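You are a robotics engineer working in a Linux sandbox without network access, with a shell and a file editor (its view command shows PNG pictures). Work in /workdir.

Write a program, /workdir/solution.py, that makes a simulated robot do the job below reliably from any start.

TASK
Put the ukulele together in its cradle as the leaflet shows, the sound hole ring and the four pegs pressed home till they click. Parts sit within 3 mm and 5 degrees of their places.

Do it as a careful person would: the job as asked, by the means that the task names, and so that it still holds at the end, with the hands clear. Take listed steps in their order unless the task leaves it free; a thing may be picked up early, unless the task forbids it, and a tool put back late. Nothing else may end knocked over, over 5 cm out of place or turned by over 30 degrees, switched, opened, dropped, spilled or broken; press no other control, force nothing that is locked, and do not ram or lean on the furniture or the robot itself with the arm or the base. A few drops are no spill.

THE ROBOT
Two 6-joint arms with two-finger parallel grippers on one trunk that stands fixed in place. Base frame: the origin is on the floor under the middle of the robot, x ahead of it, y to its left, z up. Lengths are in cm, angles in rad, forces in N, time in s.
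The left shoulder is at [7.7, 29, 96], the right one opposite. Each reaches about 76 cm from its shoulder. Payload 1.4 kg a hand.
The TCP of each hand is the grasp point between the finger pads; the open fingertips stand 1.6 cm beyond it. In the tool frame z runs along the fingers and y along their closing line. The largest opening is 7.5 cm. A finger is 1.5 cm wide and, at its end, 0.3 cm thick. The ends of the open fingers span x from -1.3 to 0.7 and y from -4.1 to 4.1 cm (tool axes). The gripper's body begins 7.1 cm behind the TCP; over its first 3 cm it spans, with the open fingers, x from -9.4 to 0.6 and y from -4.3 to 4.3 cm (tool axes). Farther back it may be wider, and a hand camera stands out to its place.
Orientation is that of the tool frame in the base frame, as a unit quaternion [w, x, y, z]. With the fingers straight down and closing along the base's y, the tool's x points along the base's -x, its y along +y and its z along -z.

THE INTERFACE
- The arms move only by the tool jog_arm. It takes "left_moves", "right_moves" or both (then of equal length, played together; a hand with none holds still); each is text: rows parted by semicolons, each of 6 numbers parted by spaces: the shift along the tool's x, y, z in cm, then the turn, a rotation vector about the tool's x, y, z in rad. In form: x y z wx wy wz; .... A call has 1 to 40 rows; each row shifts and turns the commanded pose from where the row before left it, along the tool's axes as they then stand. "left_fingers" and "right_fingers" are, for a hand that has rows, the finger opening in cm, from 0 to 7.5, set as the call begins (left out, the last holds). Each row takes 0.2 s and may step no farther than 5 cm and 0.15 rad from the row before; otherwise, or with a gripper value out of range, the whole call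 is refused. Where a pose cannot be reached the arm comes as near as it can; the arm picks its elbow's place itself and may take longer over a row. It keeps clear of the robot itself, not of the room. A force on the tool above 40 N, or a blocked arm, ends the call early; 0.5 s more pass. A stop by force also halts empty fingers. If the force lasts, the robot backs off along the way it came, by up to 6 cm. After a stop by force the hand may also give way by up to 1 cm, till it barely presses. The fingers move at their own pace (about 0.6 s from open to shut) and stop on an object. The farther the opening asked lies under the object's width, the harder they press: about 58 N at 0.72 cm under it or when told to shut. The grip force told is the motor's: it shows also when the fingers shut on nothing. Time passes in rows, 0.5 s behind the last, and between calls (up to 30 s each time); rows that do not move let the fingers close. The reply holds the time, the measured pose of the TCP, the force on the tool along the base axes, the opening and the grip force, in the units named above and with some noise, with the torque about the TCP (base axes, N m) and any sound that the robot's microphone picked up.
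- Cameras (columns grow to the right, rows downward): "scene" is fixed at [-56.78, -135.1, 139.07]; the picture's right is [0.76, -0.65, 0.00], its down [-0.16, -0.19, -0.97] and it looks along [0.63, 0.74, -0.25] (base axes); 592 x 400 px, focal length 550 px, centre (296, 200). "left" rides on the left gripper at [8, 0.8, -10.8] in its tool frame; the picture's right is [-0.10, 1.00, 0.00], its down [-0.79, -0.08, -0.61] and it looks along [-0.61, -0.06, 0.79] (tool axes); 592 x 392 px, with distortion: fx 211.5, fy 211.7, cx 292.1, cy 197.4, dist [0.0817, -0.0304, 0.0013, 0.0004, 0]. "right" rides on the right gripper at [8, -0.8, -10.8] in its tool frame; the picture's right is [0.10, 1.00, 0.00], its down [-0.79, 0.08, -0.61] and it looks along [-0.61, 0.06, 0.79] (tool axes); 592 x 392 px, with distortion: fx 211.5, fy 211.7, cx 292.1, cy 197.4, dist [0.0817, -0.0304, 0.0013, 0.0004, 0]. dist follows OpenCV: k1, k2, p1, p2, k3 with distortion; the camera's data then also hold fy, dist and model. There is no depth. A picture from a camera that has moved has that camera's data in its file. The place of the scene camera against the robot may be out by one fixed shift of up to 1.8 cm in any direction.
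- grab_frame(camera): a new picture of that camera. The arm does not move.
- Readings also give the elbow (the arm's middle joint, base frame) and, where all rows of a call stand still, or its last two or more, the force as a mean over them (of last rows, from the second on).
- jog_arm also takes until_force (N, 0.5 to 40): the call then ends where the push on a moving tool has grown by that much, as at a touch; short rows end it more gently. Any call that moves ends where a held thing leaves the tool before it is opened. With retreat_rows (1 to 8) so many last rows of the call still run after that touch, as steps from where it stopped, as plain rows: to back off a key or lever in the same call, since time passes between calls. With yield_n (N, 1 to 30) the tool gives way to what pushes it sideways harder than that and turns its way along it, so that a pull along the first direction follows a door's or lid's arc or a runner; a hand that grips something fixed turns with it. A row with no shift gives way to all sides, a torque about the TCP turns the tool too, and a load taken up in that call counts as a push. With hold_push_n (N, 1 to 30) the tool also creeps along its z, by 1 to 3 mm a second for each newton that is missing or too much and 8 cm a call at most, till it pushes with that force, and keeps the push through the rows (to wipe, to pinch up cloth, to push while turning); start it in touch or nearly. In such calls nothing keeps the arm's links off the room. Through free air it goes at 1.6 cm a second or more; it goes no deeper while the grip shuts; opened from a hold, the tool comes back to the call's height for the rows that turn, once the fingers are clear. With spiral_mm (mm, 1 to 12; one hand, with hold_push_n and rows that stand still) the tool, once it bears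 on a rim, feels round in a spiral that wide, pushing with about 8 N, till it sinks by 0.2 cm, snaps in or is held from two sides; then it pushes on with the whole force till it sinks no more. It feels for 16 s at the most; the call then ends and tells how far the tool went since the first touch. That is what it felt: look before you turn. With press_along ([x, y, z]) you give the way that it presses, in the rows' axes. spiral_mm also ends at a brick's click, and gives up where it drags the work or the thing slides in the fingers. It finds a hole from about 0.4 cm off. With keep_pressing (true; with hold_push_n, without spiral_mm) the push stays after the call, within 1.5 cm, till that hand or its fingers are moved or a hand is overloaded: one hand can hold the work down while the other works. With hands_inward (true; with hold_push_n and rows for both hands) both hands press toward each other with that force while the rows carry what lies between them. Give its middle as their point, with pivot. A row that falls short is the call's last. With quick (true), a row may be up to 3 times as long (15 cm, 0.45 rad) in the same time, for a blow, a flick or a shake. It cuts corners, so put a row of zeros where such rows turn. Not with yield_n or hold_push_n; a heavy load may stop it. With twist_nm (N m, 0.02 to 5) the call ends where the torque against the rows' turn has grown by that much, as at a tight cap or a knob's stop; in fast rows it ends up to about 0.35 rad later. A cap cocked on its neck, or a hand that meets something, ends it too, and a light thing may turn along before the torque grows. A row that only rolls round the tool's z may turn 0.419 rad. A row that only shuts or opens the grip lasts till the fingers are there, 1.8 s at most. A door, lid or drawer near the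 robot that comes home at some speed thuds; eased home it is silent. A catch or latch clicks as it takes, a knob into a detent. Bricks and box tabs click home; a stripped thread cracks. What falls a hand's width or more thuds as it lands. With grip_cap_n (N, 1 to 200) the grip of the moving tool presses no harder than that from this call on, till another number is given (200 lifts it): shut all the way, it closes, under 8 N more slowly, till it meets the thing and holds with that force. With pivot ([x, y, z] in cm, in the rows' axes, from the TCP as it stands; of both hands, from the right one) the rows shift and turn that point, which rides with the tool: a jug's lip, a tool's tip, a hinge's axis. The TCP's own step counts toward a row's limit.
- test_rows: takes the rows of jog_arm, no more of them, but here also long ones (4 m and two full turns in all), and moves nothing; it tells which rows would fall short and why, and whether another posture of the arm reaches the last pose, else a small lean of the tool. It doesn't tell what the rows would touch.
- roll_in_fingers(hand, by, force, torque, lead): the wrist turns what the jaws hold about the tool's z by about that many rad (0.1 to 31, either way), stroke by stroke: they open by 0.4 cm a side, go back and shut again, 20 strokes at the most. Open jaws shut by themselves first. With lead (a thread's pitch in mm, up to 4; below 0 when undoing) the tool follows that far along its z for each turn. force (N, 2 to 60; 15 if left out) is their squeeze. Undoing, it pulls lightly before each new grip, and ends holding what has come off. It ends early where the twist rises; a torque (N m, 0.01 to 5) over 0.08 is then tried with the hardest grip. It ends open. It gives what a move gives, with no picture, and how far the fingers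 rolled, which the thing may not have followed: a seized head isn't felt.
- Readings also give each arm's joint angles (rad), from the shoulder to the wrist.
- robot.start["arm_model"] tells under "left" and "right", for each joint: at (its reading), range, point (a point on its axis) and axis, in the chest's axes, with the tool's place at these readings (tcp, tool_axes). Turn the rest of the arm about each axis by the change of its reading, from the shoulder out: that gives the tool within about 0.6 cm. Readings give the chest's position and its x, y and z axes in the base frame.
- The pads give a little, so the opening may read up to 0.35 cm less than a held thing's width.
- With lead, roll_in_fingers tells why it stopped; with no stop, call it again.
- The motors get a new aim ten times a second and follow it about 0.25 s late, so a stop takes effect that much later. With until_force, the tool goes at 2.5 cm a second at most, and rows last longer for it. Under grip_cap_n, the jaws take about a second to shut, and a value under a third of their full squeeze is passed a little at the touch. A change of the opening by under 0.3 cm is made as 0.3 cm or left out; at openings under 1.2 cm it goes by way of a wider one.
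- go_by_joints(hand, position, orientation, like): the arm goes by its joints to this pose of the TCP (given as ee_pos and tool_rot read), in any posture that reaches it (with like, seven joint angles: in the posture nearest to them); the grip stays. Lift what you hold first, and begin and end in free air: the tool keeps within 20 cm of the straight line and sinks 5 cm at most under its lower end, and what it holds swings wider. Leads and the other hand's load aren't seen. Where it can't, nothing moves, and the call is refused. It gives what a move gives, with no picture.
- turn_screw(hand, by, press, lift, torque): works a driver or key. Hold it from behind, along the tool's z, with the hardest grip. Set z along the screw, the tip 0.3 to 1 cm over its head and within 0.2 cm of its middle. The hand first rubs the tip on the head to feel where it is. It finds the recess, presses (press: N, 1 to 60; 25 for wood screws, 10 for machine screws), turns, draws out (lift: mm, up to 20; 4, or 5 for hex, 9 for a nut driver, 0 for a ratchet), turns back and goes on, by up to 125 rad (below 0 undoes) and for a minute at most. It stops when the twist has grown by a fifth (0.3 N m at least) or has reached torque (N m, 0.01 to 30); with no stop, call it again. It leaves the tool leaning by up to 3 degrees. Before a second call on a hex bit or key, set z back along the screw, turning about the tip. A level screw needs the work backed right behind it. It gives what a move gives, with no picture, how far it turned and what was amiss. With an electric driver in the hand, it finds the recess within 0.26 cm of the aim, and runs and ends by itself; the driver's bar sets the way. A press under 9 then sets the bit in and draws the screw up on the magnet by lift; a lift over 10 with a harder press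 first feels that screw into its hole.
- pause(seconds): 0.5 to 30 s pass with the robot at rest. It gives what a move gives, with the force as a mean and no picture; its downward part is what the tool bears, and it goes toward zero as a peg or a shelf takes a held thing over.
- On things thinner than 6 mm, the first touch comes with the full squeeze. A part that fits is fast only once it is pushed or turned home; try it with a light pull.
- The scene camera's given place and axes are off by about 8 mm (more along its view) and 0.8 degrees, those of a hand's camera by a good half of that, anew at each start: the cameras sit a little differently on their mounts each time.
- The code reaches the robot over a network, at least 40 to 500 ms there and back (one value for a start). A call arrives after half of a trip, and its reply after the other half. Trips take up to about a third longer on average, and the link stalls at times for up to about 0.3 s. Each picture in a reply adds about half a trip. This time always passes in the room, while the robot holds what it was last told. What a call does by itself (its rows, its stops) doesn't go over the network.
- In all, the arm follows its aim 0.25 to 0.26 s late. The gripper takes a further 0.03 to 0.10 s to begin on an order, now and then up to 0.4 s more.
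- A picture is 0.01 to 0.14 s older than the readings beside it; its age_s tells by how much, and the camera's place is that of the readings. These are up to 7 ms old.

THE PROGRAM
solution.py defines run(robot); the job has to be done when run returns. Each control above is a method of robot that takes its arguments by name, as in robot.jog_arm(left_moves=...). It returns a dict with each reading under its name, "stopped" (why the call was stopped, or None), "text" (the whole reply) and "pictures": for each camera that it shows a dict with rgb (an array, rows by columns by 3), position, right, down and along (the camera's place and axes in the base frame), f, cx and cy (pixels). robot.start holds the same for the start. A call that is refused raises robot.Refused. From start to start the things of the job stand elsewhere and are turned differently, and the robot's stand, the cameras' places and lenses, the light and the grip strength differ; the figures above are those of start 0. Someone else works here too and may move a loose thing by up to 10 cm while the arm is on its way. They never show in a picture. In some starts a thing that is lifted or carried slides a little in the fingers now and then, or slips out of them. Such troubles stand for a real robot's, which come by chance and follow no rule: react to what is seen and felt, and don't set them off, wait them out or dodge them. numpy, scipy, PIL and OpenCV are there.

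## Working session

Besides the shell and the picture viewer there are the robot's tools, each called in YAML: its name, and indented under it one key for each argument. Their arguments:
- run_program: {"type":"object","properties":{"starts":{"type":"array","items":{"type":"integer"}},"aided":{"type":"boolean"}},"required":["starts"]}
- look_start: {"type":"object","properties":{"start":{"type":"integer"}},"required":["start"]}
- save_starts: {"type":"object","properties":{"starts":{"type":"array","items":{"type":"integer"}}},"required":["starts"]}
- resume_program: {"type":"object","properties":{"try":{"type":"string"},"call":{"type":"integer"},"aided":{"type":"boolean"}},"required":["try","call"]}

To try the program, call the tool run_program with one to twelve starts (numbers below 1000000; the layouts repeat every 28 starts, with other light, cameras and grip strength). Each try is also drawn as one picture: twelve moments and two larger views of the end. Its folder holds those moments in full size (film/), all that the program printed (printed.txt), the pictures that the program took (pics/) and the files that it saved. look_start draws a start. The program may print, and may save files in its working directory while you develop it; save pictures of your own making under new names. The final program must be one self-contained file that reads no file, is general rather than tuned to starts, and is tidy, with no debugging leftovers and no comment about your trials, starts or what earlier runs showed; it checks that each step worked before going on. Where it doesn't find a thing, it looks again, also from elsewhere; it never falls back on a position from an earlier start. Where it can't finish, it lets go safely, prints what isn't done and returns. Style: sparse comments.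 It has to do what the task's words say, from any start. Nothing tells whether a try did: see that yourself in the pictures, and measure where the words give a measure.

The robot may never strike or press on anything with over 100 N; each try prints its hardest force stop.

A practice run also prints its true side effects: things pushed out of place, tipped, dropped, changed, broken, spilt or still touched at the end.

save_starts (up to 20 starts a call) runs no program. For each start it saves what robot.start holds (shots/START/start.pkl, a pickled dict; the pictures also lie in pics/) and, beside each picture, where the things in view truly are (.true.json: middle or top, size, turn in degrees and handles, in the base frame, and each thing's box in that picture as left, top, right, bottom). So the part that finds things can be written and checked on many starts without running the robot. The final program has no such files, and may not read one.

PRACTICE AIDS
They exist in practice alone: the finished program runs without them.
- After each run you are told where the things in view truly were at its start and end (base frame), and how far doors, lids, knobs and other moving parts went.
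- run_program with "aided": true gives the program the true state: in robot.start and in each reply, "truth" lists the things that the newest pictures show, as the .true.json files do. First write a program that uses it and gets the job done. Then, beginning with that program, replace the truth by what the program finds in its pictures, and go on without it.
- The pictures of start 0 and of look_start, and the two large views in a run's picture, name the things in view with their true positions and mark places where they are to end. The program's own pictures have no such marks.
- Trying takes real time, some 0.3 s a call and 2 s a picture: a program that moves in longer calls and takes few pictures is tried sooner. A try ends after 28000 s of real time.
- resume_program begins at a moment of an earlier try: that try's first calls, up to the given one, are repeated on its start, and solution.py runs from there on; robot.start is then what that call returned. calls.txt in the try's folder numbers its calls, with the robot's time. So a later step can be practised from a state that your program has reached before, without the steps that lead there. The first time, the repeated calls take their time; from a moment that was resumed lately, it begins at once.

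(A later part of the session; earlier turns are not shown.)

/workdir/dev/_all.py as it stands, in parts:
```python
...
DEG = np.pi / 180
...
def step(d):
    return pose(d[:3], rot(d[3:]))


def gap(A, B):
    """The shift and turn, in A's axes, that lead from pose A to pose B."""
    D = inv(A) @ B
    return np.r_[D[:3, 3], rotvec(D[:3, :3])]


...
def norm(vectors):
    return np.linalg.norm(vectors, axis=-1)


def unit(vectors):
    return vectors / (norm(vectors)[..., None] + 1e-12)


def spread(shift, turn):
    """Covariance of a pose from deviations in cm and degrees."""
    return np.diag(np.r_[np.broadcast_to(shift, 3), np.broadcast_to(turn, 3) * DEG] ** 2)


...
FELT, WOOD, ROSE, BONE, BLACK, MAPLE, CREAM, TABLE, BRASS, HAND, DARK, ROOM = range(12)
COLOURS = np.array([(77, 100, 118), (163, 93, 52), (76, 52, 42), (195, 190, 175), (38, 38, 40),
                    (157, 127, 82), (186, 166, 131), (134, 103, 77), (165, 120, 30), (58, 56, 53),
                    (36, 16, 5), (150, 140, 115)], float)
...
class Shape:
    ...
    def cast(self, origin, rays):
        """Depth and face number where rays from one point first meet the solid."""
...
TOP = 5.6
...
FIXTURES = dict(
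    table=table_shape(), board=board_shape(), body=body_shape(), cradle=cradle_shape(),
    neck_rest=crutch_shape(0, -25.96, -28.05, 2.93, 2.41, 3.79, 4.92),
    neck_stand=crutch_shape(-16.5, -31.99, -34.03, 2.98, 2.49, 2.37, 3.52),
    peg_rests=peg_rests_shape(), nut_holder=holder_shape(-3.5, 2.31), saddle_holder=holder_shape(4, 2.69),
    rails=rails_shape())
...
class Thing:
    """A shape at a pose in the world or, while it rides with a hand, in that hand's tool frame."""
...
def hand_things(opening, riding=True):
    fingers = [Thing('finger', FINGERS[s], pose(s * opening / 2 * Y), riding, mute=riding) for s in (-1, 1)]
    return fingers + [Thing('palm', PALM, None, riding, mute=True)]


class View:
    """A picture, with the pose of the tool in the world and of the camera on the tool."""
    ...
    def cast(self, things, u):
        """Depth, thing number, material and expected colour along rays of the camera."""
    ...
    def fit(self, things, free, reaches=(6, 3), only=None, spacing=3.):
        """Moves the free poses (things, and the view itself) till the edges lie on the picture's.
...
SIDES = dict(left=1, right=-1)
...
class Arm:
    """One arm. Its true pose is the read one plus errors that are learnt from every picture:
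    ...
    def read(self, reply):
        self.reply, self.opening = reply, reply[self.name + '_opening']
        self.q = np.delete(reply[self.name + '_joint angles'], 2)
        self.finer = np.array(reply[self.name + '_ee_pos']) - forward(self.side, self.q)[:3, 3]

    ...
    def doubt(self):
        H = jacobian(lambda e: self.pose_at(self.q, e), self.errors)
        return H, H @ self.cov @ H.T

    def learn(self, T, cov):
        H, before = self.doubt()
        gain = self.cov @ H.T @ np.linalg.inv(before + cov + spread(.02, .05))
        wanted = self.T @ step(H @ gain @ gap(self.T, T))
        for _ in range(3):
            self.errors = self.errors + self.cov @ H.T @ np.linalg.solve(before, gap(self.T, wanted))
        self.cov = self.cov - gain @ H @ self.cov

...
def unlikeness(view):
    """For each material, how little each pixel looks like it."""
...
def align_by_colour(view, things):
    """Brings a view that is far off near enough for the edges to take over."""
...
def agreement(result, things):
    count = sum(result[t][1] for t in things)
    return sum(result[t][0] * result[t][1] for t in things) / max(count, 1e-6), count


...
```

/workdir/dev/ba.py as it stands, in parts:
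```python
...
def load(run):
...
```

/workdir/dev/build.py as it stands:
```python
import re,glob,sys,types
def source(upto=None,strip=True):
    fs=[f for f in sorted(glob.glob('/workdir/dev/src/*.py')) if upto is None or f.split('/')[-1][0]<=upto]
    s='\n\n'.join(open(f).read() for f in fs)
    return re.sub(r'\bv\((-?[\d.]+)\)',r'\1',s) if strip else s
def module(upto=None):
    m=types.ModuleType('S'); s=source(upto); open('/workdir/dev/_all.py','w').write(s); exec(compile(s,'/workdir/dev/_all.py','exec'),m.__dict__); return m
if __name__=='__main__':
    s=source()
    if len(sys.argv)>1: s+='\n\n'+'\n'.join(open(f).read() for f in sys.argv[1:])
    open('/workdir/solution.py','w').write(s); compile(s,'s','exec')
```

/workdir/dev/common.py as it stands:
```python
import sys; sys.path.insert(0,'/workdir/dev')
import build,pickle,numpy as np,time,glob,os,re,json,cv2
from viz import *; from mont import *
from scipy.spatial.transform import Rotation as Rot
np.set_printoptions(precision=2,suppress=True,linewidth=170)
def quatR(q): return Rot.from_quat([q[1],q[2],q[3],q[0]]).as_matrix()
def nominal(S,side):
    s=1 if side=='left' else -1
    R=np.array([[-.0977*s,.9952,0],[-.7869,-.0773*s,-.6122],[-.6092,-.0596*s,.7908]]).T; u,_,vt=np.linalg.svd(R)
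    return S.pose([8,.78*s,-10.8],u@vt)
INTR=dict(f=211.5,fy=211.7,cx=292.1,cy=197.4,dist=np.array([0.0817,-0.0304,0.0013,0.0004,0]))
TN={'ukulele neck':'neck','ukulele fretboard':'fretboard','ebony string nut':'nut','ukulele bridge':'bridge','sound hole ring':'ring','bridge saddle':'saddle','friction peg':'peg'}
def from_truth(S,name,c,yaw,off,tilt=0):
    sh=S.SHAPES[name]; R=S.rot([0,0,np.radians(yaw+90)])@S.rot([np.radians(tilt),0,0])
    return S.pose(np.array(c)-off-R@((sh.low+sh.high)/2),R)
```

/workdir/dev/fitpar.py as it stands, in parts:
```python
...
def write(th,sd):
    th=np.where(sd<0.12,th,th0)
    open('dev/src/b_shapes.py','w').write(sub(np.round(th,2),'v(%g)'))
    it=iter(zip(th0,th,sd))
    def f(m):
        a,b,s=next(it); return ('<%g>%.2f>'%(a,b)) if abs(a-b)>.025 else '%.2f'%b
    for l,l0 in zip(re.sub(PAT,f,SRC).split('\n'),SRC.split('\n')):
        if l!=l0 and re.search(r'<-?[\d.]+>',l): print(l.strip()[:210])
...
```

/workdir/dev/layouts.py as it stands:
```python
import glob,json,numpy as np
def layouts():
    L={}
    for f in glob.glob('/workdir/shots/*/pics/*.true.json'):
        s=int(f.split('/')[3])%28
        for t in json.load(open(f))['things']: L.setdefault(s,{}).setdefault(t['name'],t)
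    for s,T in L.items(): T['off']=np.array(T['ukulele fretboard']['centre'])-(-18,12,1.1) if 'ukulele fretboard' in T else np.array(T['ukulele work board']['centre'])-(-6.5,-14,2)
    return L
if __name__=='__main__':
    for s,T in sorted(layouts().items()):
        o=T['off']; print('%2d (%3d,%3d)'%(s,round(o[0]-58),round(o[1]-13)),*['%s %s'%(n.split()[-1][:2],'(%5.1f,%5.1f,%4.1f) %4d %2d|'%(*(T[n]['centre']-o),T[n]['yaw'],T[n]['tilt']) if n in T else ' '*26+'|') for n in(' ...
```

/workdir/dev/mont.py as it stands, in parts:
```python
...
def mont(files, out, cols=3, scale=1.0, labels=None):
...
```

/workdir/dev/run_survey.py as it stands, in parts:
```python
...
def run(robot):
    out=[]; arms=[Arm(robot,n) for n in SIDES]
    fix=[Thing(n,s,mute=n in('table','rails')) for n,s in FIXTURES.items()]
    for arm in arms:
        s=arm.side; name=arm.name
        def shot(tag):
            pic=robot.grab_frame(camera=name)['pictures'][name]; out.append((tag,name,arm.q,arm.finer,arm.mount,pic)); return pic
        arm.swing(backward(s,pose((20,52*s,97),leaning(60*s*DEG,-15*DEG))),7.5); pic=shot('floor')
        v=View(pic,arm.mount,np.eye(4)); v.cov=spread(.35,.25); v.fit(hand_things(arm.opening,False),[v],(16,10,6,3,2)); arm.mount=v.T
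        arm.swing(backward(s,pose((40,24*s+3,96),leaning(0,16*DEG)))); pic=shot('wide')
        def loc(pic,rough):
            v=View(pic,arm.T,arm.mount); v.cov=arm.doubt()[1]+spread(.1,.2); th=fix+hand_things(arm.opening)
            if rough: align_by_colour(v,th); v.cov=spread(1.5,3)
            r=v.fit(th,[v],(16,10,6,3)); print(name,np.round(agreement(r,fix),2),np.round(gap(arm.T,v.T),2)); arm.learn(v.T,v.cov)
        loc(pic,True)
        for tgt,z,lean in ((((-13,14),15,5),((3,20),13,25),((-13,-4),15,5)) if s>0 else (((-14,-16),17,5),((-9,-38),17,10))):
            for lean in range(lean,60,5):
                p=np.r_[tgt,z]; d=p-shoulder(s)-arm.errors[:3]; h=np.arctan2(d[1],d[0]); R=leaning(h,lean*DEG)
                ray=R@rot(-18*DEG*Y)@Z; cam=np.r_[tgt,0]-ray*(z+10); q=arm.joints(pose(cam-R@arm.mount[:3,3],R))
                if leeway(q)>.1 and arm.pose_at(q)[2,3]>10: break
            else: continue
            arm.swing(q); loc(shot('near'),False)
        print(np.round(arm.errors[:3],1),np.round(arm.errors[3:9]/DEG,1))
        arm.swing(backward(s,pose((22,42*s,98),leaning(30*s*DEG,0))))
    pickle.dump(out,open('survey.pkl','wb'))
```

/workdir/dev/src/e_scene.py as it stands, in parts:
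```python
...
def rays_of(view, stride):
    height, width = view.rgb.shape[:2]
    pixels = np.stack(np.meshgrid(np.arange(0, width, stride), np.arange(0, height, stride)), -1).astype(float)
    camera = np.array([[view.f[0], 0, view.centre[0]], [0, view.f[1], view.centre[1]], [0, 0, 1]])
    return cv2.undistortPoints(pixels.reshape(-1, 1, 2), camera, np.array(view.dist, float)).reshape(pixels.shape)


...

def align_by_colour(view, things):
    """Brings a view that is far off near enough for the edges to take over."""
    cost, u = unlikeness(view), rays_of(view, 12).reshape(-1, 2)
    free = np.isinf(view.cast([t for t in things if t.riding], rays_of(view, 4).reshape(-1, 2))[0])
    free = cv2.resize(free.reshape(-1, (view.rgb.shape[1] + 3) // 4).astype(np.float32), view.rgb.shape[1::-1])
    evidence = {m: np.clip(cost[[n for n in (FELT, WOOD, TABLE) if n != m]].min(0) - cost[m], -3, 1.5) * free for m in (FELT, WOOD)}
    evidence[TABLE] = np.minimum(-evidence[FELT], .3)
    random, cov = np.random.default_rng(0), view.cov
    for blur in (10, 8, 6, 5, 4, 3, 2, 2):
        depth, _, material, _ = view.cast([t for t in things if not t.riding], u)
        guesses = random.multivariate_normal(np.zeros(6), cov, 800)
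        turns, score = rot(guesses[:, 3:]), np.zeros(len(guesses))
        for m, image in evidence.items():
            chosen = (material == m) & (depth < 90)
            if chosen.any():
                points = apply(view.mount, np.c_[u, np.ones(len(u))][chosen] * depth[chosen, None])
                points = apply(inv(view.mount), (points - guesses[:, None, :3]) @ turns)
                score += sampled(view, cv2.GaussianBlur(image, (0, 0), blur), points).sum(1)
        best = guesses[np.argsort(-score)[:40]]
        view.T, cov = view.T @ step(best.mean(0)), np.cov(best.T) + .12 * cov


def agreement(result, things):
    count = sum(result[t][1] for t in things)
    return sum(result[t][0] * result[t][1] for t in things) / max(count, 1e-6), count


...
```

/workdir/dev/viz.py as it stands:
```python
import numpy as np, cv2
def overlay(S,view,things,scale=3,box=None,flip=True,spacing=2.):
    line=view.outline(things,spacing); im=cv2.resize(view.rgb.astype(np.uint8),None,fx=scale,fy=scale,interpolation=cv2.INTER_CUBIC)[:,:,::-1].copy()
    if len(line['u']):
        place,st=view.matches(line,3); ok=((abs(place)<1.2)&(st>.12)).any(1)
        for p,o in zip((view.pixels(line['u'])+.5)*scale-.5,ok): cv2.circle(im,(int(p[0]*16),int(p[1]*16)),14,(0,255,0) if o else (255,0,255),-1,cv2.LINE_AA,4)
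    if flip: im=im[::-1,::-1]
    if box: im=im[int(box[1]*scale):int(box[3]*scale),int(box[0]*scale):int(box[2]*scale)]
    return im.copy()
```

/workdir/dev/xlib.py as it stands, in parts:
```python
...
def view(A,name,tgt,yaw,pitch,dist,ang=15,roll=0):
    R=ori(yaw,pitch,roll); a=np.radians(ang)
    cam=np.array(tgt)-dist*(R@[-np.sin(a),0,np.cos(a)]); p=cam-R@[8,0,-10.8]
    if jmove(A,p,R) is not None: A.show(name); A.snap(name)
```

View /workdir/dev/m.png

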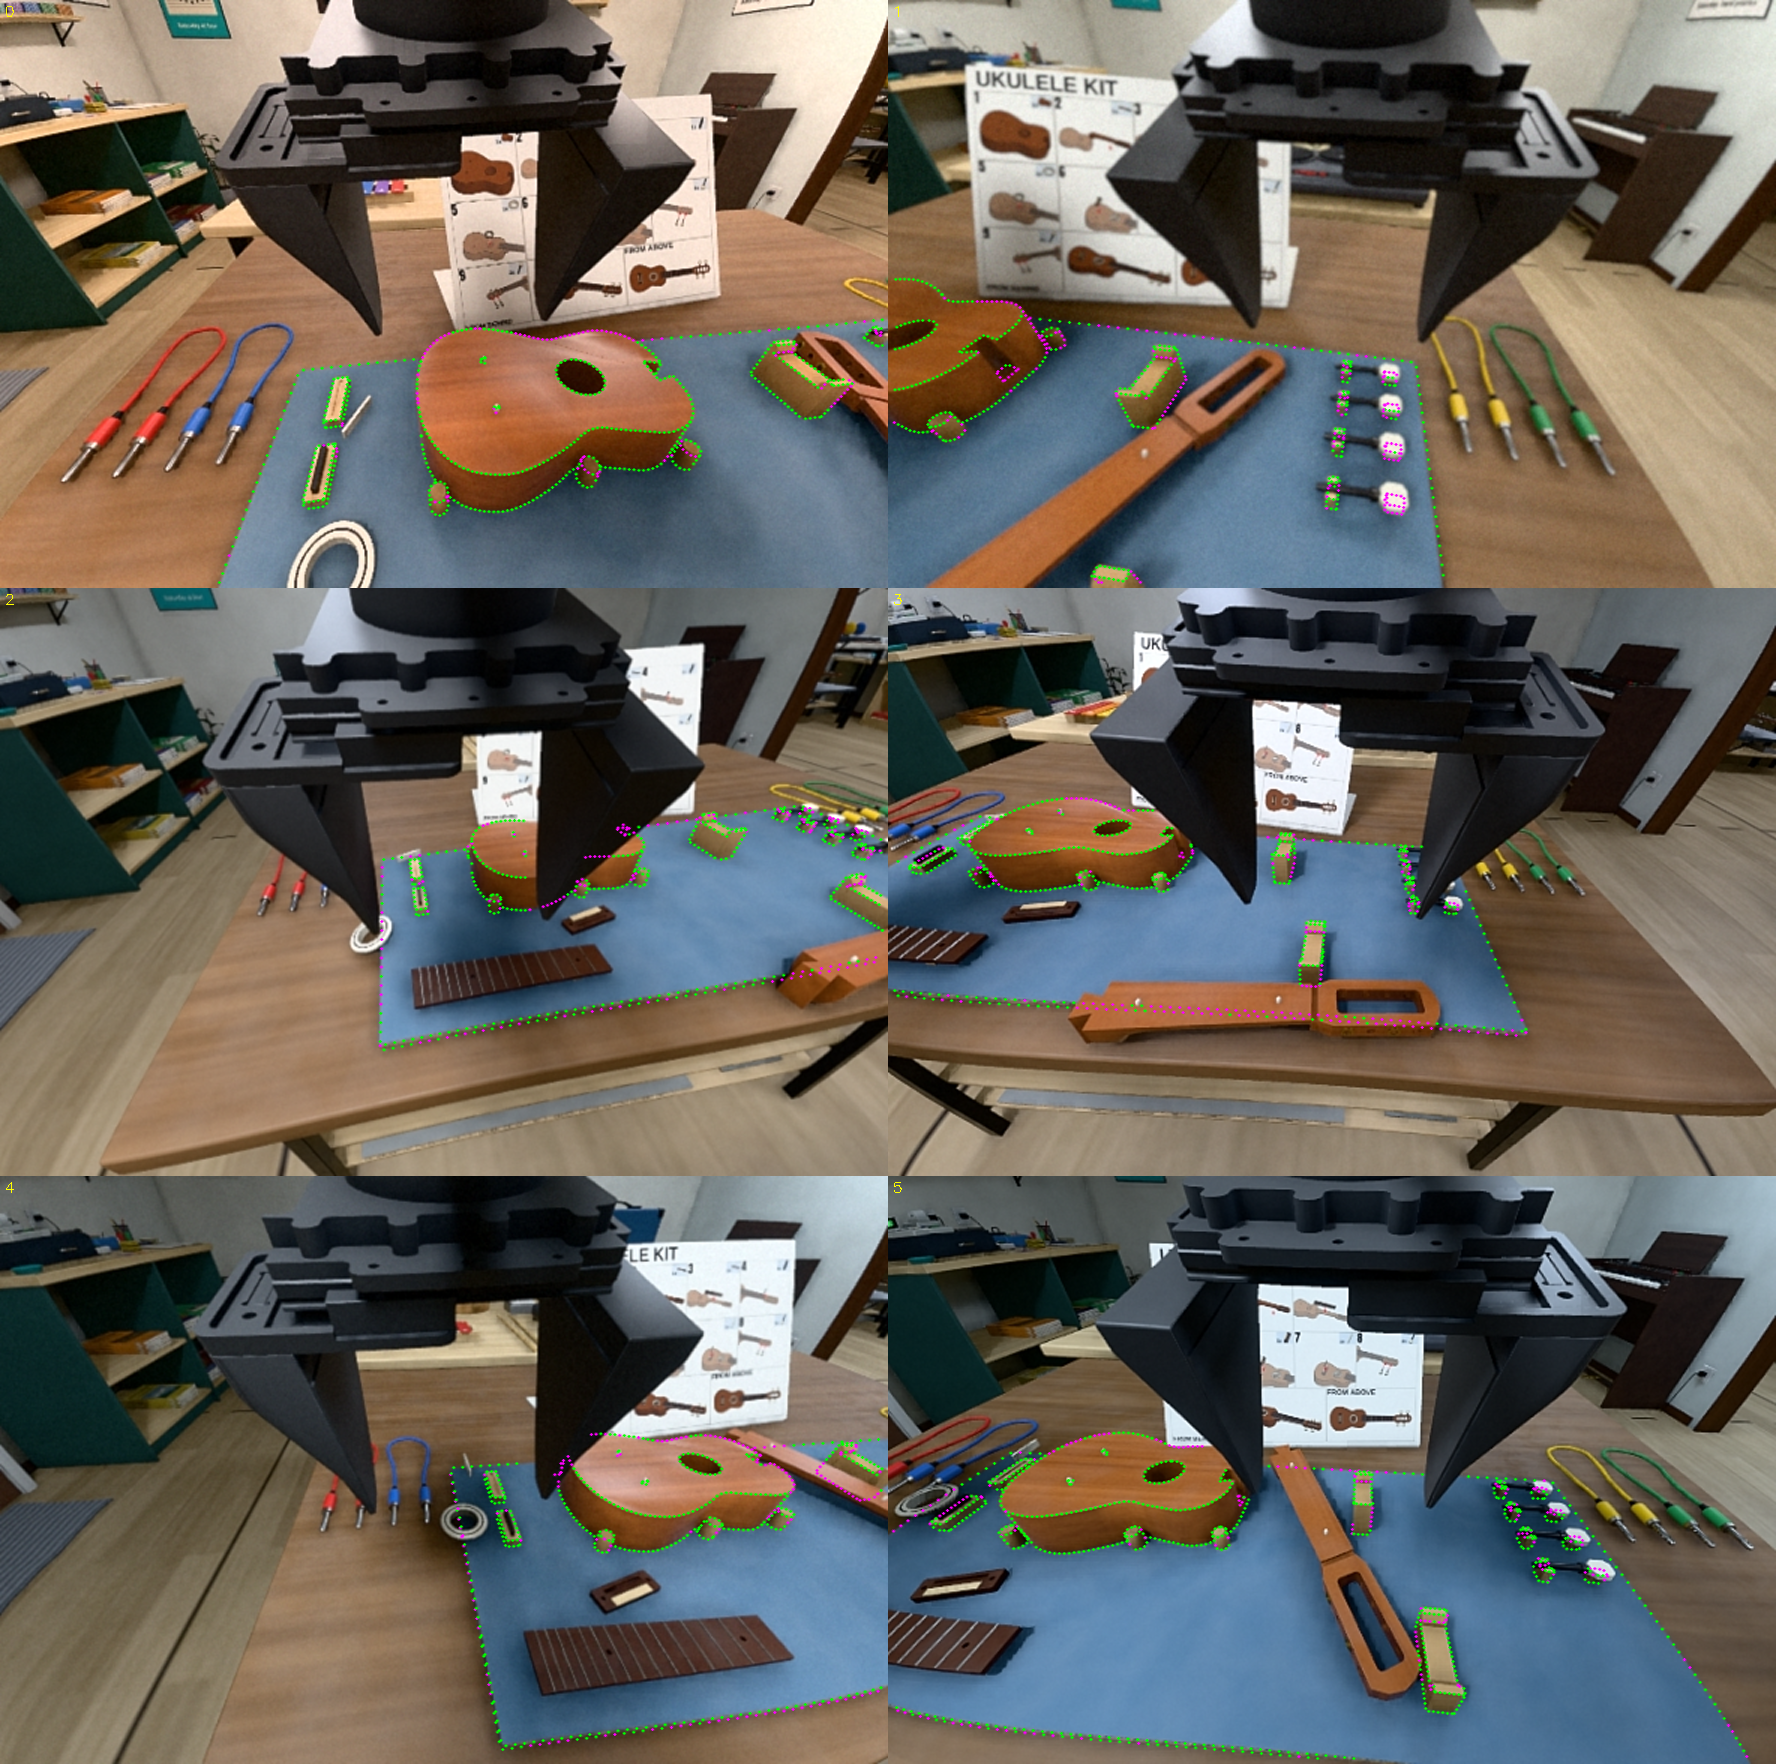

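```bash
cd /workdir; python - <<'EOF'
s=open('dev/run_survey.py').read()
s=s.replace("        s=arm.side; name=arm.name\n","        s=arm.side; name=arm.name\n        if s<0: arm.errors[:2]=arms[0].errors[:2]; arm.cov[0,0]=arm.cov[1,1]=2\n")
s=s.replace("if rough: align_by_colour(v,th); v.cov=spread(1.5,3)","if rough: align_by_colour(v,th); v.cov=spread(2.5,4); v.fit(th,[v],(24,16,10)); v.cov=spread(2.5,4)")
s=s.replace("print(name,np.round(agreement(r,fix),2),np.round(gap(arm.T,v.T),2));","print('%.2f'%agreement(r,fix)[0],end=' ');")
s=s.replace("print(np.round(arm.errors[:3],1),np.round(arm.errors[3:9]/DEG,1))","print(np.round(arm.errors[:3],1))")
open('dev/run_survey.py','w').write(s)
EOF
python dev/build.py dev/run_survey.py
```

```text
(no output)
```

run_program:
  starts: [0,4,8,11,14,15,17,18,19,23]

```text
start 0: the program ran to its end; ended at 52 s after 20 calls; force stops 0; side effects: none; picture: runs/015_start0/film.png
truly, at the start (base frame, cm): ukulele neck middle [40.1, -21.1, 75.7], turned -84.0 degrees; ukulele fretboard middle [45.0, 25.0, 76.0], turned -90.0 degrees; ebony string nut middle [59.5, 33.5, 76.2], turned -90.0 degrees; ukulele bridge middle [44.6, 10.2, 75.4], turned -71.0 degrees; sound hole ring middle [52.5, 31.2, 75.4], turned -17.0 degrees; friction peg middle [56.3, -35.0, 76.5], turned 0.0 degrees; friction peg middle [60.5, -35.0, 76.5], turned 0.0 degrees; friction peg middle [64.7, -35.0, 76.5], turned 0.0 degrees; friction peg middle [68.9, -35.0, 76.5], turned 0.0 degrees; ukulele work board middle [56.5, -1.0, 76.9], turned -90.0 degrees; ukulele body middle [63.0, 13.0, 78.0], turned -90.0 degrees
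truly, at the end (base frame, cm): ukulele neck middle [40.1, -21.1, 75.7], turned -84.0 degrees; ukulele fretboard middle [45.0, 25.0, 76.0], turned -90.0 degrees; ebony string nut middle [59.5, 33.5, 76.2], turned -90.0 degrees; ukulele bridge middle [44.6, 10.2, 75.4], turned -71.0 degrees; bridge saddle middle [69.3, 28.1, 75.4], turned 99.0 degrees; sound hole ring middle [52.5, 31.2, 75.4], turned -17.0 degrees; friction peg middle [56.3, -35.0, 76.5], turned 0.0 degrees; friction peg middle [60.5, -35.0, 76.5], turned 0.0 degrees; friction peg middle [64.7, -35.0, 76.5], turned 0.0 degrees; friction peg middle [68.9, -35.0, 76.5], turned 0.0 degrees
0.79 0.85 0.72 0.76 [-62.2 -13.  -75.1]
0.47 0.52 0.50 [-65.4 -10.  -74.3]

start 4: the program ran to its end; ended at 46 s after 20 calls; force stops 0; side effects: none; picture: runs/015_start4/film.png
truly, at the start (base frame, cm): ukulele neck middle [41.5, -14.2, 77.2], turned -90.0 degrees; ukulele fretboard middle [40.0, 30.0, 76.0], turned -90.0 degrees; ebony string nut middle [54.5, 38.5, 76.2], turned -90.0 degrees; ukulele bridge middle [40.4, 8.3, 75.4], turned -95.0 degrees; bridge saddle middle [70.4, 41.8, 74.5], turned -60.0 degrees; sound hole ring middle [57.8, 43.5, 75.4], turned -87.0 degrees; friction peg middle [51.3, -30.0, 76.5], turned 0.0 degrees; friction peg middle [55.5, -30.0, 76.5], turned 0.0 degrees; friction peg middle [59.7, -30.0, 76.5], turned 0.0 degrees; friction peg middle [63.9, -30.0, 76.5], turned 0.0 degrees; blue patch plug middle [60.5, 48.2, 74.7], turned -90.0 degrees; blue patch plug middle [60.5, 52.4, 74.7], turned -90.0 degrees; yellow patch plug middle [60.5, -44.4, 74.7], turned -90.0 degrees; green patch plug middle [60.5, -48.6, 74.7], turned -90.0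 degrees; yellow patch plug middle [60.5, -40.2, 74.7], turned -90.0 degrees; red patch plug middle [60.5, 56.6, 74.7], turned -90.0 degrees
truly, at the end (base frame, cm): ukulele neck middle [41.5, -14.2, 77.2], turned -90.0 degrees; ukulele fretboard middle [40.0, 30.0, 76.0], turned -90.0 degrees; ebony string nut middle [54.5, 38.5, 76.2], turned -90.0 degrees; ukulele bridge middle [40.4, 8.3, 75.4], turned -95.0 degrees; bridge saddle middle [70.4, 41.8, 74.5], turned -60.0 degrees; sound hole ring middle [57.8, 43.5, 75.4], turned -87.0 degrees; friction peg middle [51.3, -30.0, 76.5], turned 0.0 degrees; friction peg middle [55.5, -30.0, 76.5], turned 0.0 degrees; friction peg middle [59.7, -30.0, 76.5], turned 0.0 degrees; friction peg middle [63.9, -30.0, 76.5], turned 0.0 degrees
0.82 0.91 0.77 0.77 [-57.6 -18.1 -75.3]
0.76 0.80 0.69 [-58.2 -17.5 -75.2]

start 8: the program ran to its end; ended at 44 s after 20 calls; force stops 0; side effects: none; picture: runs/015_start8/film.png
truly, at the start (base frame, cm): ukulele neck middle [41.5, -14.2, 77.2], turned -90.0 degrees; ukulele fretboard middle [40.0, 30.0, 76.0], turned -90.0 degrees; ebony string nut middle [54.5, 38.5, 76.2], turned -90.0 degrees; ukulele bridge middle [34.8, 16.7, 75.2], turned -93.0 degrees; sound hole ring middle [51.5, 44.7, 75.2], turned 55.0 degrees; friction peg middle [51.3, -29.9, 76.5], turned 0.0 degrees; friction peg middle [55.5, -29.9, 76.5], turned 0.0 degrees; friction peg middle [59.7, -29.9, 76.5], turned 0.0 degrees; friction peg middle [63.9, -29.9, 76.5], turned 0.0 degrees; ukulele work board middle [51.5, 4.0, 76.9], turned -90.0 degrees; ukulele body middle [58.0, 18.0, 78.0], turned -90.0 degrees; yellow patch plug middle [60.5, -44.4, 74.7], turned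 -90.0 degrees; green patch plug middle [60.5, -48.6, 74.7], turned -90.0 degrees; yellow patch plug middle [60.5, -40.2, 74.7], turned -90.0 degrees; green patch plug middle [60.5, -52.8, 74.7], turned -90.0 degrees
truly, at the end (base frame, cm): ukulele neck middle [41.5, -14.2, 77.2], turned -90.0 degrees; ukulele fretboard middle [40.0, 30.0, 76.0], turned -90.0 degrees; ebony string nut middle [54.5, 38.5, 76.2], turned -90.0 degrees; ukulele bridge middle [34.8, 16.7, 75.2], turned -93.0 degrees; bridge saddle middle [67.0, 43.2, 75.4], turned 144.0 degrees; sound hole ring middle [51.5, 44.7, 75.2], turned 55.0 degrees; friction peg middle [51.3, -29.9, 76.5], turned 0.0 degrees; friction peg middle [55.5, -29.9, 76.5], turned 0.0 degrees; friction peg middle [59.7, -29.9, 76.5], turned 0.0 degrees; friction peg middle [63.9, -29.9, 76.5], turned 0.0 degrees
0.82 0.87 0.77 0.77 [-57.5 -18.2 -75.7]
0.71 0.77 0.68 [-58.2 -17.8 -75. ]

start 11: the program ran to its end; ended at 41 s after 18 calls; force stops 0; side effects: none; picture: runs/015_start11/film.png
truly, at the start (base frame, cm): ukulele neck middle [41.9, 1.9, 75.7], turned 76.0 degrees; ukulele fretboard middle [45.0, 30.0, 76.0], turned -90.0 degrees; ebony string nut middle [59.5, 38.5, 76.2], turned -90.0 degrees; ukulele bridge middle [56.9, -11.9, 75.4], turned -45.0 degrees; bridge saddle middle [61.9, 35.8, 75.4], turned 61.0 degrees; sound hole ring middle [52.0, 38.5, 75.4], turned -90.0 degrees; friction peg middle [56.3, -29.9, 76.5], turned 0.0 degrees; friction peg middle [60.5, -29.9, 76.5], turned 0.0 degrees; friction peg middle [64.7, -29.9, 76.5], turned 0.0 degrees; friction peg middle [68.9, -29.9, 76.5], turned 0.0 degrees
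truly, at the end (base frame, cm): ukulele neck middle [41.9, 1.9, 75.7], turned 76.0 degrees; ukulele fretboard middle [45.0, 30.0, 76.0], turned -90.0 degrees; ebony string nut middle [59.5, 38.5, 76.2], turned -90.0 degrees; ukulele bridge middle [56.9, -11.9, 75.4], turned -45.0 degrees; bridge saddle middle [61.9, 35.8, 75.4], turned 61.0 degrees; sound hole ring middle [52.0, 38.5, 75.4], turned -90.0 degrees; friction peg middle [56.3, -29.9, 76.5], turned 0.0 degrees; friction peg middle [60.5, -29.9, 76.5], turned 0.0 degrees; friction peg middle [64.7, -29.9, 76.5], turned 0.0 degrees; friction peg middle [68.9, -29.9, 76.5], turned 0.0 degrees
0.27 0.11 0.13 [-77.4 -26.2 -75.1]
0.40 0.81 0.68 [-63.1 -19.2 -73.5]

start 14: the program ran to its end; ended at 41 s after 18 calls; force stops 0; side effects: none; picture: runs/015_start14/film.png
truly, at the start (base frame, cm): ukulele neck middle [51.5, -14.2, 77.2], turned -90.0 degrees; ukulele fretboard middle [50.0, 30.0, 76.0], turned -90.0 degrees; ebony string nut middle [64.5, 38.5, 76.2], turned -90.0 degrees; ukulele bridge middle [44.0, 12.5, 74.5], turned 177.0 degrees; bridge saddle middle [73.1, 42.5, 75.4], turned 59.0 degrees; sound hole ring middle [57.0, 38.5, 75.4], turned -90.0 degrees; friction peg middle [61.3, -30.0, 76.5], turned 0.0 degrees; friction peg middle [65.5, -30.0, 76.5], turned 0.0 degrees; friction peg middle [69.7, -30.0, 76.5], turned 0.0 degrees; friction peg middle [73.9, -30.0, 76.5], turned 0.0 degrees
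truly, at the end (base frame, cm): ukulele neck middle [51.5, -14.2, 77.2], turned -90.0 degrees; ukulele fretboard middle [50.0, 30.0, 76.0], turned -90.0 degrees; ebony string nut middle [64.5, 38.5, 76.2], turned -90.0 degrees; ukulele bridge middle [44.0, 12.5, 74.5], turned 177.0 degrees; bridge saddle middle [73.1, 42.5, 75.4], turned 59.0 degrees; sound hole ring middle [57.0, 38.5, 75.4], turned -90.0 degrees; friction peg middle [61.3, -30.0, 76.5], turned 0.0 degrees; friction peg middle [65.5, -30.0, 76.5], turned 0.0 degrees; friction peg middle [69.7, -30.0, 76.5], turned 0.0 degrees; friction peg middle [73.9, -30.0, 76.5], turned 0.0 degrees
0.71 0.83 0.70 [-65.9 -17.7 -74.8]
0.75 0.82 0.72 [-67.  -18.1 -75.1]

start 15: the program ran to its end; ended at 46 s after 20 calls; force stops 0; side effects: none; picture: runs/015_start15/film.png
truly, at the start (base frame, cm): ukulele neck middle [37.9, -37.9, 75.8], turned -109.0 degrees; ukulele fretboard middle [40.0, 25.0, 76.0], turned -90.0 degrees; ebony string nut middle [54.5, 33.5, 76.2], turned -90.0 degrees; ukulele bridge middle [54.1, -17.2, 75.4], turned -108.0 degrees; bridge saddle middle [65.7, 36.2, 75.4], turned -65.0 degrees; sound hole ring middle [49.9, 38.8, 75.4], turned 173.0 degrees; friction peg middle [51.3, -35.0, 76.5], turned 0.0 degrees; friction peg middle [55.5, -35.0, 76.5], turned 0.0 degrees; friction peg middle [59.7, -35.0, 76.5], turned 0.0 degrees; friction peg middle [63.9, -35.0, 76.5], turned 0.0 degrees; ukulele work board middle [51.5, -1.0, 76.9], turned -90.0 degrees; blue patch plug middle [60.5, 43.2, 74.7], turned -90.0 degrees; blue patch plug middle [60.5, 47.4, 74.7], turned -90.0 degrees; red patch plug middle [60.5, 51.6, 74.7], turned -90.0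 degrees; red patch plug middle [60.5, 55.8, 74.7], turned -90.0 degrees
truly, at the end (base frame, cm): ukulele neck middle [37.9, -37.9, 75.8], turned -109.0 degrees; ukulele fretboard middle [40.0, 25.0, 76.0], turned -90.0 degrees; ebony string nut middle [54.5, 33.5, 76.2], turned -90.0 degrees; ukulele bridge middle [54.1, -17.2, 75.4], turned -108.0 degrees; bridge saddle middle [65.7, 36.2, 75.4], turned -65.0 degrees; sound hole ring middle [49.9, 38.8, 75.4], turned 173.0 degrees; friction peg middle [51.3, -35.0, 76.5], turned 0.0 degrees; friction peg middle [55.5, -35.0, 76.5], turned 0.0 degrees; friction peg middle [59.7, -35.0, 76.5], turned 0.0 degrees; friction peg middle [63.9, -35.0, 76.5], turned 0.0 degrees
0.81 0.87 0.74 0.77 [-58.3 -13.4 -75. ]
0.76 0.76 0.75 [-57.1 -12.7 -74.8]

start 17: the program ran to its end; ended at 45 s after 18 calls; force stops 0; side effects: none; picture: runs/015_start17/film.png
truly, at the start (base frame, cm): ukulele neck middle [36.8, -3.6, 76.2], turned 87.0 degrees; ukulele fretboard middle [40.0, 35.0, 76.0], turned -90.0 degrees; ebony string nut middle [54.5, 43.5, 76.2], turned -90.0 degrees; ukulele bridge middle [45.4, 7.2, 75.4], turned -101.0 degrees; sound hole ring middle [47.0, 43.5, 75.4], turned -90.0 degrees; friction peg middle [51.3, -24.9, 76.5], turned 0.0 degrees; friction peg middle [55.5, -24.9, 76.5], turned 0.0 degrees; friction peg middle [59.7, -24.9, 76.5], turned 0.0 degrees; friction peg middle [63.9, -24.9, 76.5], turned 0.0 degrees; ukulele work board middle [51.5, 9.0, 76.9], turned -90.0 degrees; ukulele body middle [58.0, 23.0, 78.0], turned -90.0 degrees; green patch plug middle [60.5, -43.6, 74.7], turned -90.0 degrees; yellow patch plug middle [60.5, -39.4, 74.7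], turned -90.0 degrees; green patch plug middle [60.5, -47.8, 74.7], turned -90.0 degrees; yellow patch plug middle [60.5, -35.2, 74.7], turned -90.0 degrees
truly, at the end (base frame, cm): ukulele neck middle [36.8, -3.6, 76.2], turned 87.0 degrees; ukulele fretboard middle [40.0, 35.0, 76.0], turned -90.0 degrees; ebony string nut middle [54.5, 43.5, 76.2], turned -90.0 degrees; ukulele bridge middle [45.4, 7.2, 75.4], turned -101.0 degrees; sound hole ring middle [47.0, 43.5, 75.4], turned -90.0 degrees; friction peg middle [51.3, -24.9, 76.5], turned 0.0 degrees; friction peg middle [55.5, -24.9, 76.5], turned 0.0 degrees; friction peg middle [59.7, -24.9, 76.5], turned 0.0 degrees; friction peg middle [63.9, -24.9, 76.5], turned 0.0 degrees; ukulele body middle [58.0, 23.0, 78.0], turned -90.0 degrees
0.19 0.14 0.14 [-72.2 -33.1 -76.7]
0.32 0.14 0.15 [-69.7 -23.5 -75.9]

start 18: the program ran to its end; ended at 48 s after 20 calls; force stops 0; side effects: none; picture: runs/015_start18/film.png
truly, at the start (base frame, cm): ukulele neck middle [46.5, -24.2, 77.2], turned -90.0 degrees; ukulele fretboard middle [45.0, 20.0, 76.0], turned -90.0 degrees; ebony string nut middle [59.5, 28.5, 76.2], turned -90.0 degrees; ukulele bridge middle [39.6, 12.2, 75.0], turned -178.0 degrees; sound hole ring middle [52.0, 34.5, 75.3], turned -165.0 degrees; friction peg middle [56.3, -40.0, 76.5], turned 0.0 degrees; friction peg middle [60.5, -40.0, 76.5], turned 0.0 degrees; friction peg middle [64.7, -40.0, 76.5], turned 0.0 degrees; friction peg middle [68.9, -40.0, 76.5], turned 0.0 degrees
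truly, at the end (base frame, cm): ukulele neck middle [46.5, -24.2, 77.2], turned -90.0 degrees; ukulele fretboard middle [45.0, 20.0, 76.0], turned -90.0 degrees; ebony string nut middle [59.5, 28.5, 76.2], turned -90.0 degrees; ukulele bridge middle [39.6, 12.2, 75.0], turned -178.0 degrees; bridge saddle middle [75.8, 23.4, 74.5], turned 56.0 degrees; sound hole ring middle [52.0, 34.5, 75.3], turned -165.0 degrees; friction peg middle [56.3, -40.0, 76.5], turned 0.0 degrees; friction peg middle [60.5, -40.0, 76.5], turned 0.0 degrees; friction peg middle [64.7, -40.0, 76.5], turned 0.0 degrees; friction peg middle [68.9, -40.0, 76.5], turned 0.0 degrees
0.83 0.81 0.79 0.73 [-64.2  -8.2 -75.1]
0.70 0.74 0.65 [-63.8  -8.4 -74.6]

start 19: the program ran to its end; ended at 52 s after 20 calls; force stops 0; side effects: none; picture: runs/015_start19/film.png
truly, at the start (base frame, cm): ukulele neck middle [47.6, -4.9, 76.2], turned -168.0 degrees; ukulele fretboard middle [35.0, 30.0, 76.0], turned -90.0 degrees; ebony string nut middle [49.5, 38.5, 76.2], turned -90.0 degrees; ukulele bridge middle [38.9, 8.9, 75.4], turned 175.0 degrees; sound hole ring middle [48.1, 43.8, 75.4], turned 162.0 degrees; friction peg middle [46.3, -30.0, 76.5], turned 0.0 degrees; friction peg middle [50.5, -30.0, 76.5], turned 0.0 degrees; friction peg middle [54.7, -30.0, 76.5], turned 0.0 degrees; friction peg middle [58.9, -30.0, 76.5], turned 0.0 degrees; ukulele work board middle [46.5, 4.0, 76.9], turned -90.0 degrees; ukulele body middle [53.0, 18.0, 78.0], turned -90.0 degrees
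truly, at the end (base frame, cm): ukulele neck middle [47.6, -4.9, 76.2], turned -168.0 degrees; ukulele fretboard middle [35.0, 30.0, 76.0], turned -90.0 degrees; ebony string nut middle [49.5, 38.5, 76.2], turned -90.0 degrees; ukulele bridge middle [38.9, 8.9, 75.4], turned 175.0 degrees; bridge saddle middle [66.6, 25.7, 74.5], turned -15.0 degrees; sound hole ring middle [48.1, 43.8, 75.4], turned 162.0 degrees; friction peg middle [46.3, -30.0, 76.5], turned 0.0 degrees; friction peg middle [50.5, -30.0, 76.5], turned 0.0 degrees; friction peg middle [54.7, -30.0, 76.5], turned 0.0 degrees; friction peg middle [58.9, -30.0, 76.5], turned 0.0 degrees; yellow patch plug middle [55.5, -44.4, 74.7], turned -90.0 degrees; yellow patch plug middle [55.5, -40.2, 74.7], turned -90.0 degrees; blue patch plug middle [55.5, 48.2, 74.7], turned -90.0 degrees; green patch plug middle [55.5, -48.6, 74.7], turned -90.0 degrees; green patch plug middle [55.5, -52.8, 74.7], turned -90.0 degrees; blue patch plug middle [55.5, 52.4, 74.7], turned -90.0 degrees
0.22 0.08 0.09 0.14 [-47.7 -24.6 -71.8]
0.74 0.83 0.77 [-54.5 -17.3 -74.9]

start 23: the program ran to its end; ended at 47 s after 20 calls; force stops 0; side effects: none; picture: runs/015_start23/film.png
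truly, at the start (base frame, cm): ukulele neck middle [41.3, -39.2, 76.3], turned -90.0 degrees; ukulele fretboard middle [40.0, 15.0, 76.0], turned -90.0 degrees; ebony string nut middle [54.5, 23.5, 76.2], turned -90.0 degrees; ukulele bridge middle [43.2, 1.2, 75.4], turned -89.0 degrees; sound hole ring middle [47.0, 23.5, 75.4], turned -90.0 degrees; friction peg middle [51.3, -45.0, 76.5], turned 0.0 degrees; friction peg middle [55.5, -45.0, 76.5], turned 0.0 degrees; friction peg middle [59.7, -45.0, 76.5], turned 0.0 degrees; friction peg middle [63.9, -45.0, 76.5], turned 0.0 degrees; red patch plug middle [60.5, 41.6, 74.7], turned -90.0 degrees; blue patch plug middle [60.5, 37.4, 74.7], turned -90.0 degrees; red patch plug middle [60.5, 45.8, 74.7], turned -90.0 degrees; blue patch plug middle [60.5, 33.2, 74.7], turned -90.0 degrees
truly, at the end (base frame, cm): ukulele neck middle [41.3, -39.2, 76.3], turned -90.0 degrees; ukulele fretboard middle [40.0, 15.0, 76.0], turned -90.0 degrees; ukulele bridge middle [43.2, 1.2, 75.4], turned -89.0 degrees; bridge saddle middle [66.4, 20.6, 75.4], turned -32.0 degrees; sound hole ring middle [47.0, 23.5, 75.4], turned -90.0 degrees; friction peg middle [51.3, -45.0, 76.5], turned 0.0 degrees; friction peg middle [55.5, -45.0, 76.5], turned 0.0 degrees; friction peg middle [59.7, -45.0, 76.5], turned 0.0 degrees; friction peg middle [63.9, -45.0, 76.5], turned 0.0 degrees
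0.83 0.80 0.83 0.76 [-58.3  -3.3 -74.8]
0.73 0.77 0.62 [-56.   -3.1 -75. ]
```

```bash
cd /workdir
cat > dev/t3.py <<'EOF'
from common import *
S=build.module('e')
ims=[]
for st,side in ((11,'left'),(17,'left'),(19,'left'),(0,'right')):
    d=pickle.load(open(f'/workdir/runs/015_start{st}/survey.pkl','rb'))
    tag,name,q,finer,mount,pic=[e for e in d if e[0]=='wide' and e[1]==side][0]
    v=S.View(pic,np.eye(4),mount); c=S.unlikeness(v)
    ims.append(pic['rgb'][::-1,::-1,::-1]); lab=c.argmin(0); im=S.COLOURS[lab].astype(np.uint8); im[c.min(0)>8]=(255,0,255); ims.append(im[::-1,::-1,::-1])
mont(ims,'/workdir/dev/m.png',2,.9)
EOF
cd dev; python t3.py
```

```text
(no output)
```

View /workdir/dev/m.png

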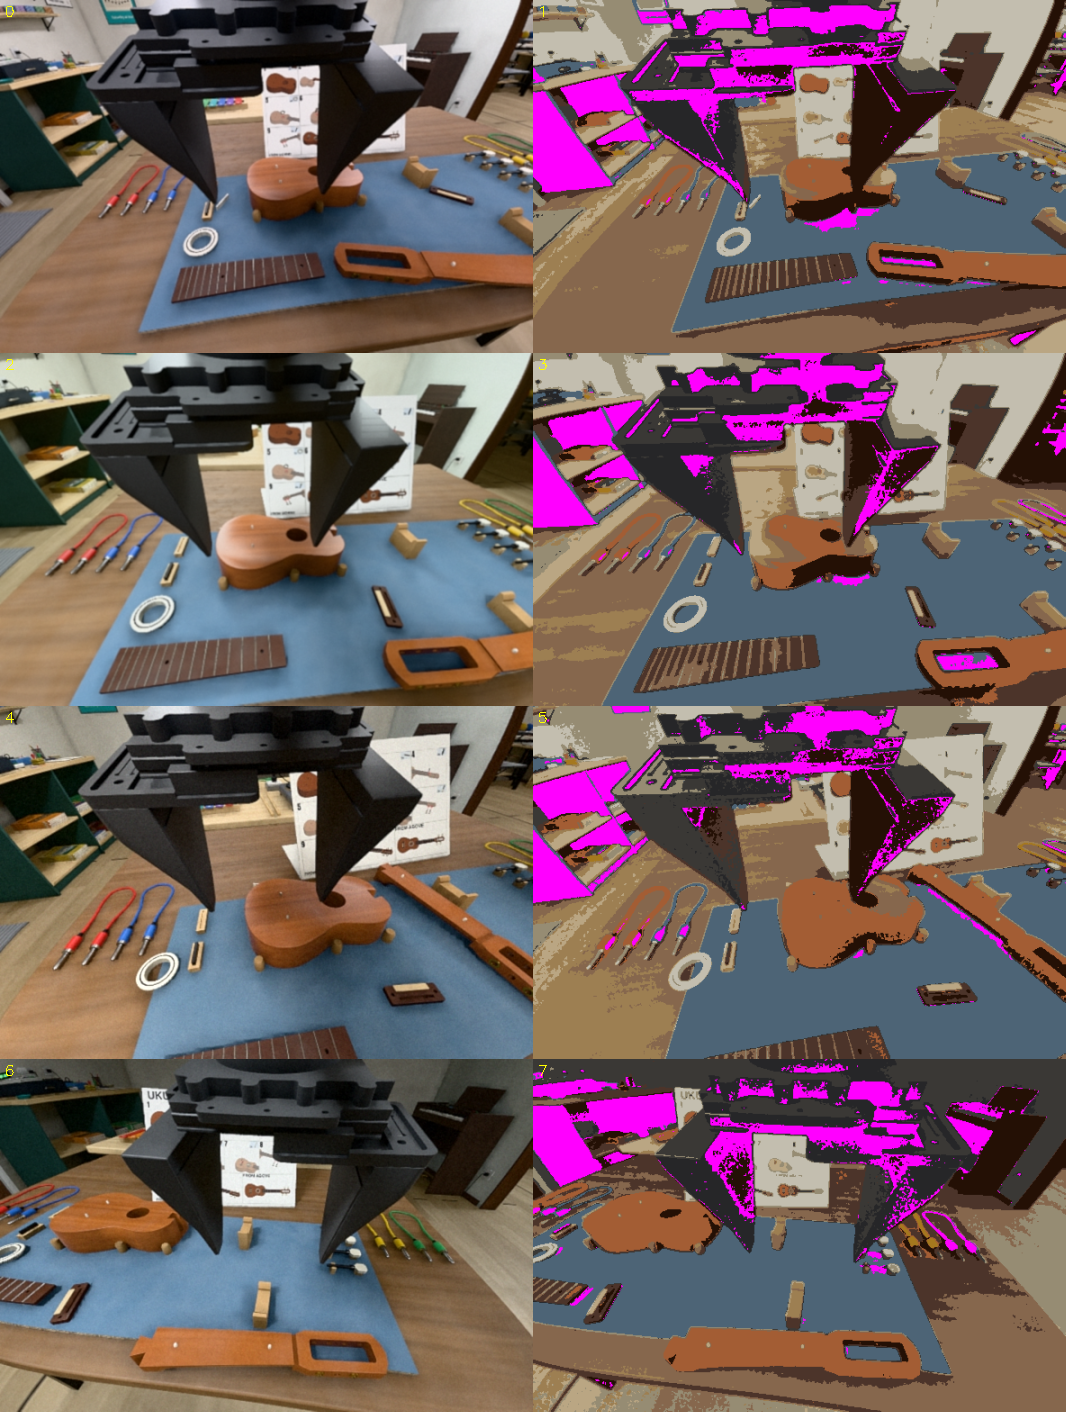

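```bash
cd /workdir; python - <<'EOF'
s=open('dev/src/e_scene.py').read()
a=s.index('def align_by_colour'); b=s.index('def agreement')
s=s[:a]+'''def align_by_felt(view, hand, seed):
    """Brings a view that is far off near enough for the edges to take over."""
    cost, u = unlikeness(view)[:, ::8, ::8], rays_of(view, 8).reshape(-1, 2)
    felt, rays = (cost[FELT] <= cost.min(0)).ravel() & (cost[FELT] < 6).ravel(), np.c_[u, np.ones(len(u))]
    chosen = np.isinf(view.cast(hand, u)[0]) & (unit(rays) @ (view.T @ view.mount)[2, :3] < -.3)
    worth, rays = np.where(felt, 1, -.6)[chosen], rays[chosen].astype(np.float32)
    random, cov = np.random.default_rng(seed), view.cov
    for blur in np.geomspace(2, .3, 12):
        guesses = random.multivariate_normal(np.zeros(6), cov, 500)
        cameras = np.array([view.T @ step(guess) @ view.mount for guess in guesses], np.float32)
        way = cameras[:, :3, :3] @ rays.T
        at = lambda z: cameras[:, :2, 3:] + way[:, :2] * (z - cameras[:, 2:3, 3:]) / np.minimum(way[:, 2:], -.01)
        x, y = np.moveaxis(at(0), 1, 0)
        inside = np.minimum(16 - abs(x + 6.5), 40 - abs(y + 14))
        for z in (0, TOP):
            x, y = np.moveaxis(at(z), 1, 0)
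            inside = np.minimum(inside, np.minimum(np.hypot(x, y - 4.6) - 7.5, np.hypot(x, y + 6.3) - 5.8))
        best = guesses[np.argsort(-np.clip(inside / blur, -1, 1) @ worth)[:30]]
        view.T, cov = view.T @ step(best.mean(0)), np.cov(best.T) + .15 * cov


'''+s[b:]
open('dev/src/e_scene.py','w').write(s)
EOF
cat > dev/t2.py <<'EOF'
from common import *
S=build.module('e')
from layouts import layouts
L=layouts()
fix=[S.Thing(n,s,mute=n in('table','rails')) for n,s in S.FIXTURES.items()]
def mkarm(name,q,finer,mount):
    a=S.Arm.__new__(S.Arm); a.name=name; a.side=S.SIDES[name]; a.q=q; a.finer=finer; a.mount=mount; a.opening=7.5
    a.errors=np.r_[-59,-13,-74.9,np.zeros(18)]; a.cov=np.diag(np.r_[10,10,.6,.02,.02,.02,.07,.05,.05,S.PLAY,[.1]*3,[.008]*3]**2); return a
for f in sorted(glob.glob('/workdir/runs/015_*/survey.pkl')):
    d=pickle.load(open(f,'rb')); st=int(re.findall(r'start(\d+)',f)[0]); print(st,L[st]['off'],end=' ')
    for tag,name,q,finer,mount,pic in d:
        if tag!='wide': continue
        a=mkarm(name,q,finer,mount)
        v=S.View(pic,a.T,a.mount); v.cov=a.doubt()[1]+S.spread(.1,.2); hand=S.hand_things(7.5); th=fix+hand
        t=time.time(); S.align_by_felt(v,hand,0); T1=v.T; v.cov=S.spread(1.5,3)
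        r=v.fit(th,[v],(16,10,6,3)); g=S.gap(T1,v.T); a.learn(v.T,v.cov)
        print(name,'%.2f %.1f %.1f'%(S.agreement(r,fix)[0],S.norm(g[:3]),S.norm(g[3:])/S.DEG),np.round(a.errors[:3],1),'%.1fs'%(time.time()-t),end=' | ')
    print()
EOF
cd dev; python t2.py
```

```text
0 [63.  13.  74.9] left 0.79 1.6 2.2 [-62.7 -12.8 -75. ] 0.6s | right 0.48 2.8 3.4 [-66.2 -12.2 -75. ] 0.6s | 
11 [63.  18.  74.9] left 0.76 1.9 3.6 [-63.8 -18.  -74.9] 0.6s | right 0.75 0.2 0.3 [-63.4 -17.5 -74.9] 0.6s | 
14 [68.  18.  74.9] left 0.72 0.2 0.6 [-66.1 -17.9 -74.8] 0.6s | right 0.77 1.4 1.4 [-67.5 -17.7 -75. ] 0.6s | 
15 [58.  13.  74.9] left 0.81 0.9 1.2 [-58.5 -13.4 -74.9] 0.6s | right 0.77 1.2 2.7 [-57.1 -13.  -74.9] 0.6s | 
17 [58.  23.  74.9] left 0.26 1.4 2.7 [-66.1 -18.8 -77.5] 0.6s | right 0.23 3.5 6.7 [-56.1 -29.8 -74.8] 0.7s | 
18 [63.   8.  74.9] left 0.84 1.2 1.4 [-64.5  -7.8 -75. ] 0.6s | right 0.71 0.4 0.4 [-63.5  -8.1 -74.8] 0.6s | 
19 [53.  18.  74.9] left 0.80 1.2 2.0 [-52.6 -17.7 -74.9] 0.7s | right 0.74 1.2 2.1 [-55.1 -17.3 -75. ] 0.6s | 
23 [58.   3.  74.9] left 0.83 1.7 2.9 [-58.7  -3.  -74.9] 0.6s | right 0.73 1.7 1.3 [-56.4  -3.5 -74.9] 0.6s | 
4 [58.  18.  74.9] left 0.81 0.7 0.9 [-58.2 -17.6 -74.9] 0.6s | right 0.76 0.4 0.7 [-58.8 -17.6 -75. ] 0.6s | 
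8 [58.  18.  74.9] left 0.83 0.5 1.2 [-58.4 -17.7 -75. ] 0.6s | right 0.70 0.4 0.8 [-58.3 -18.4 -74.9] 0.7s | 
```

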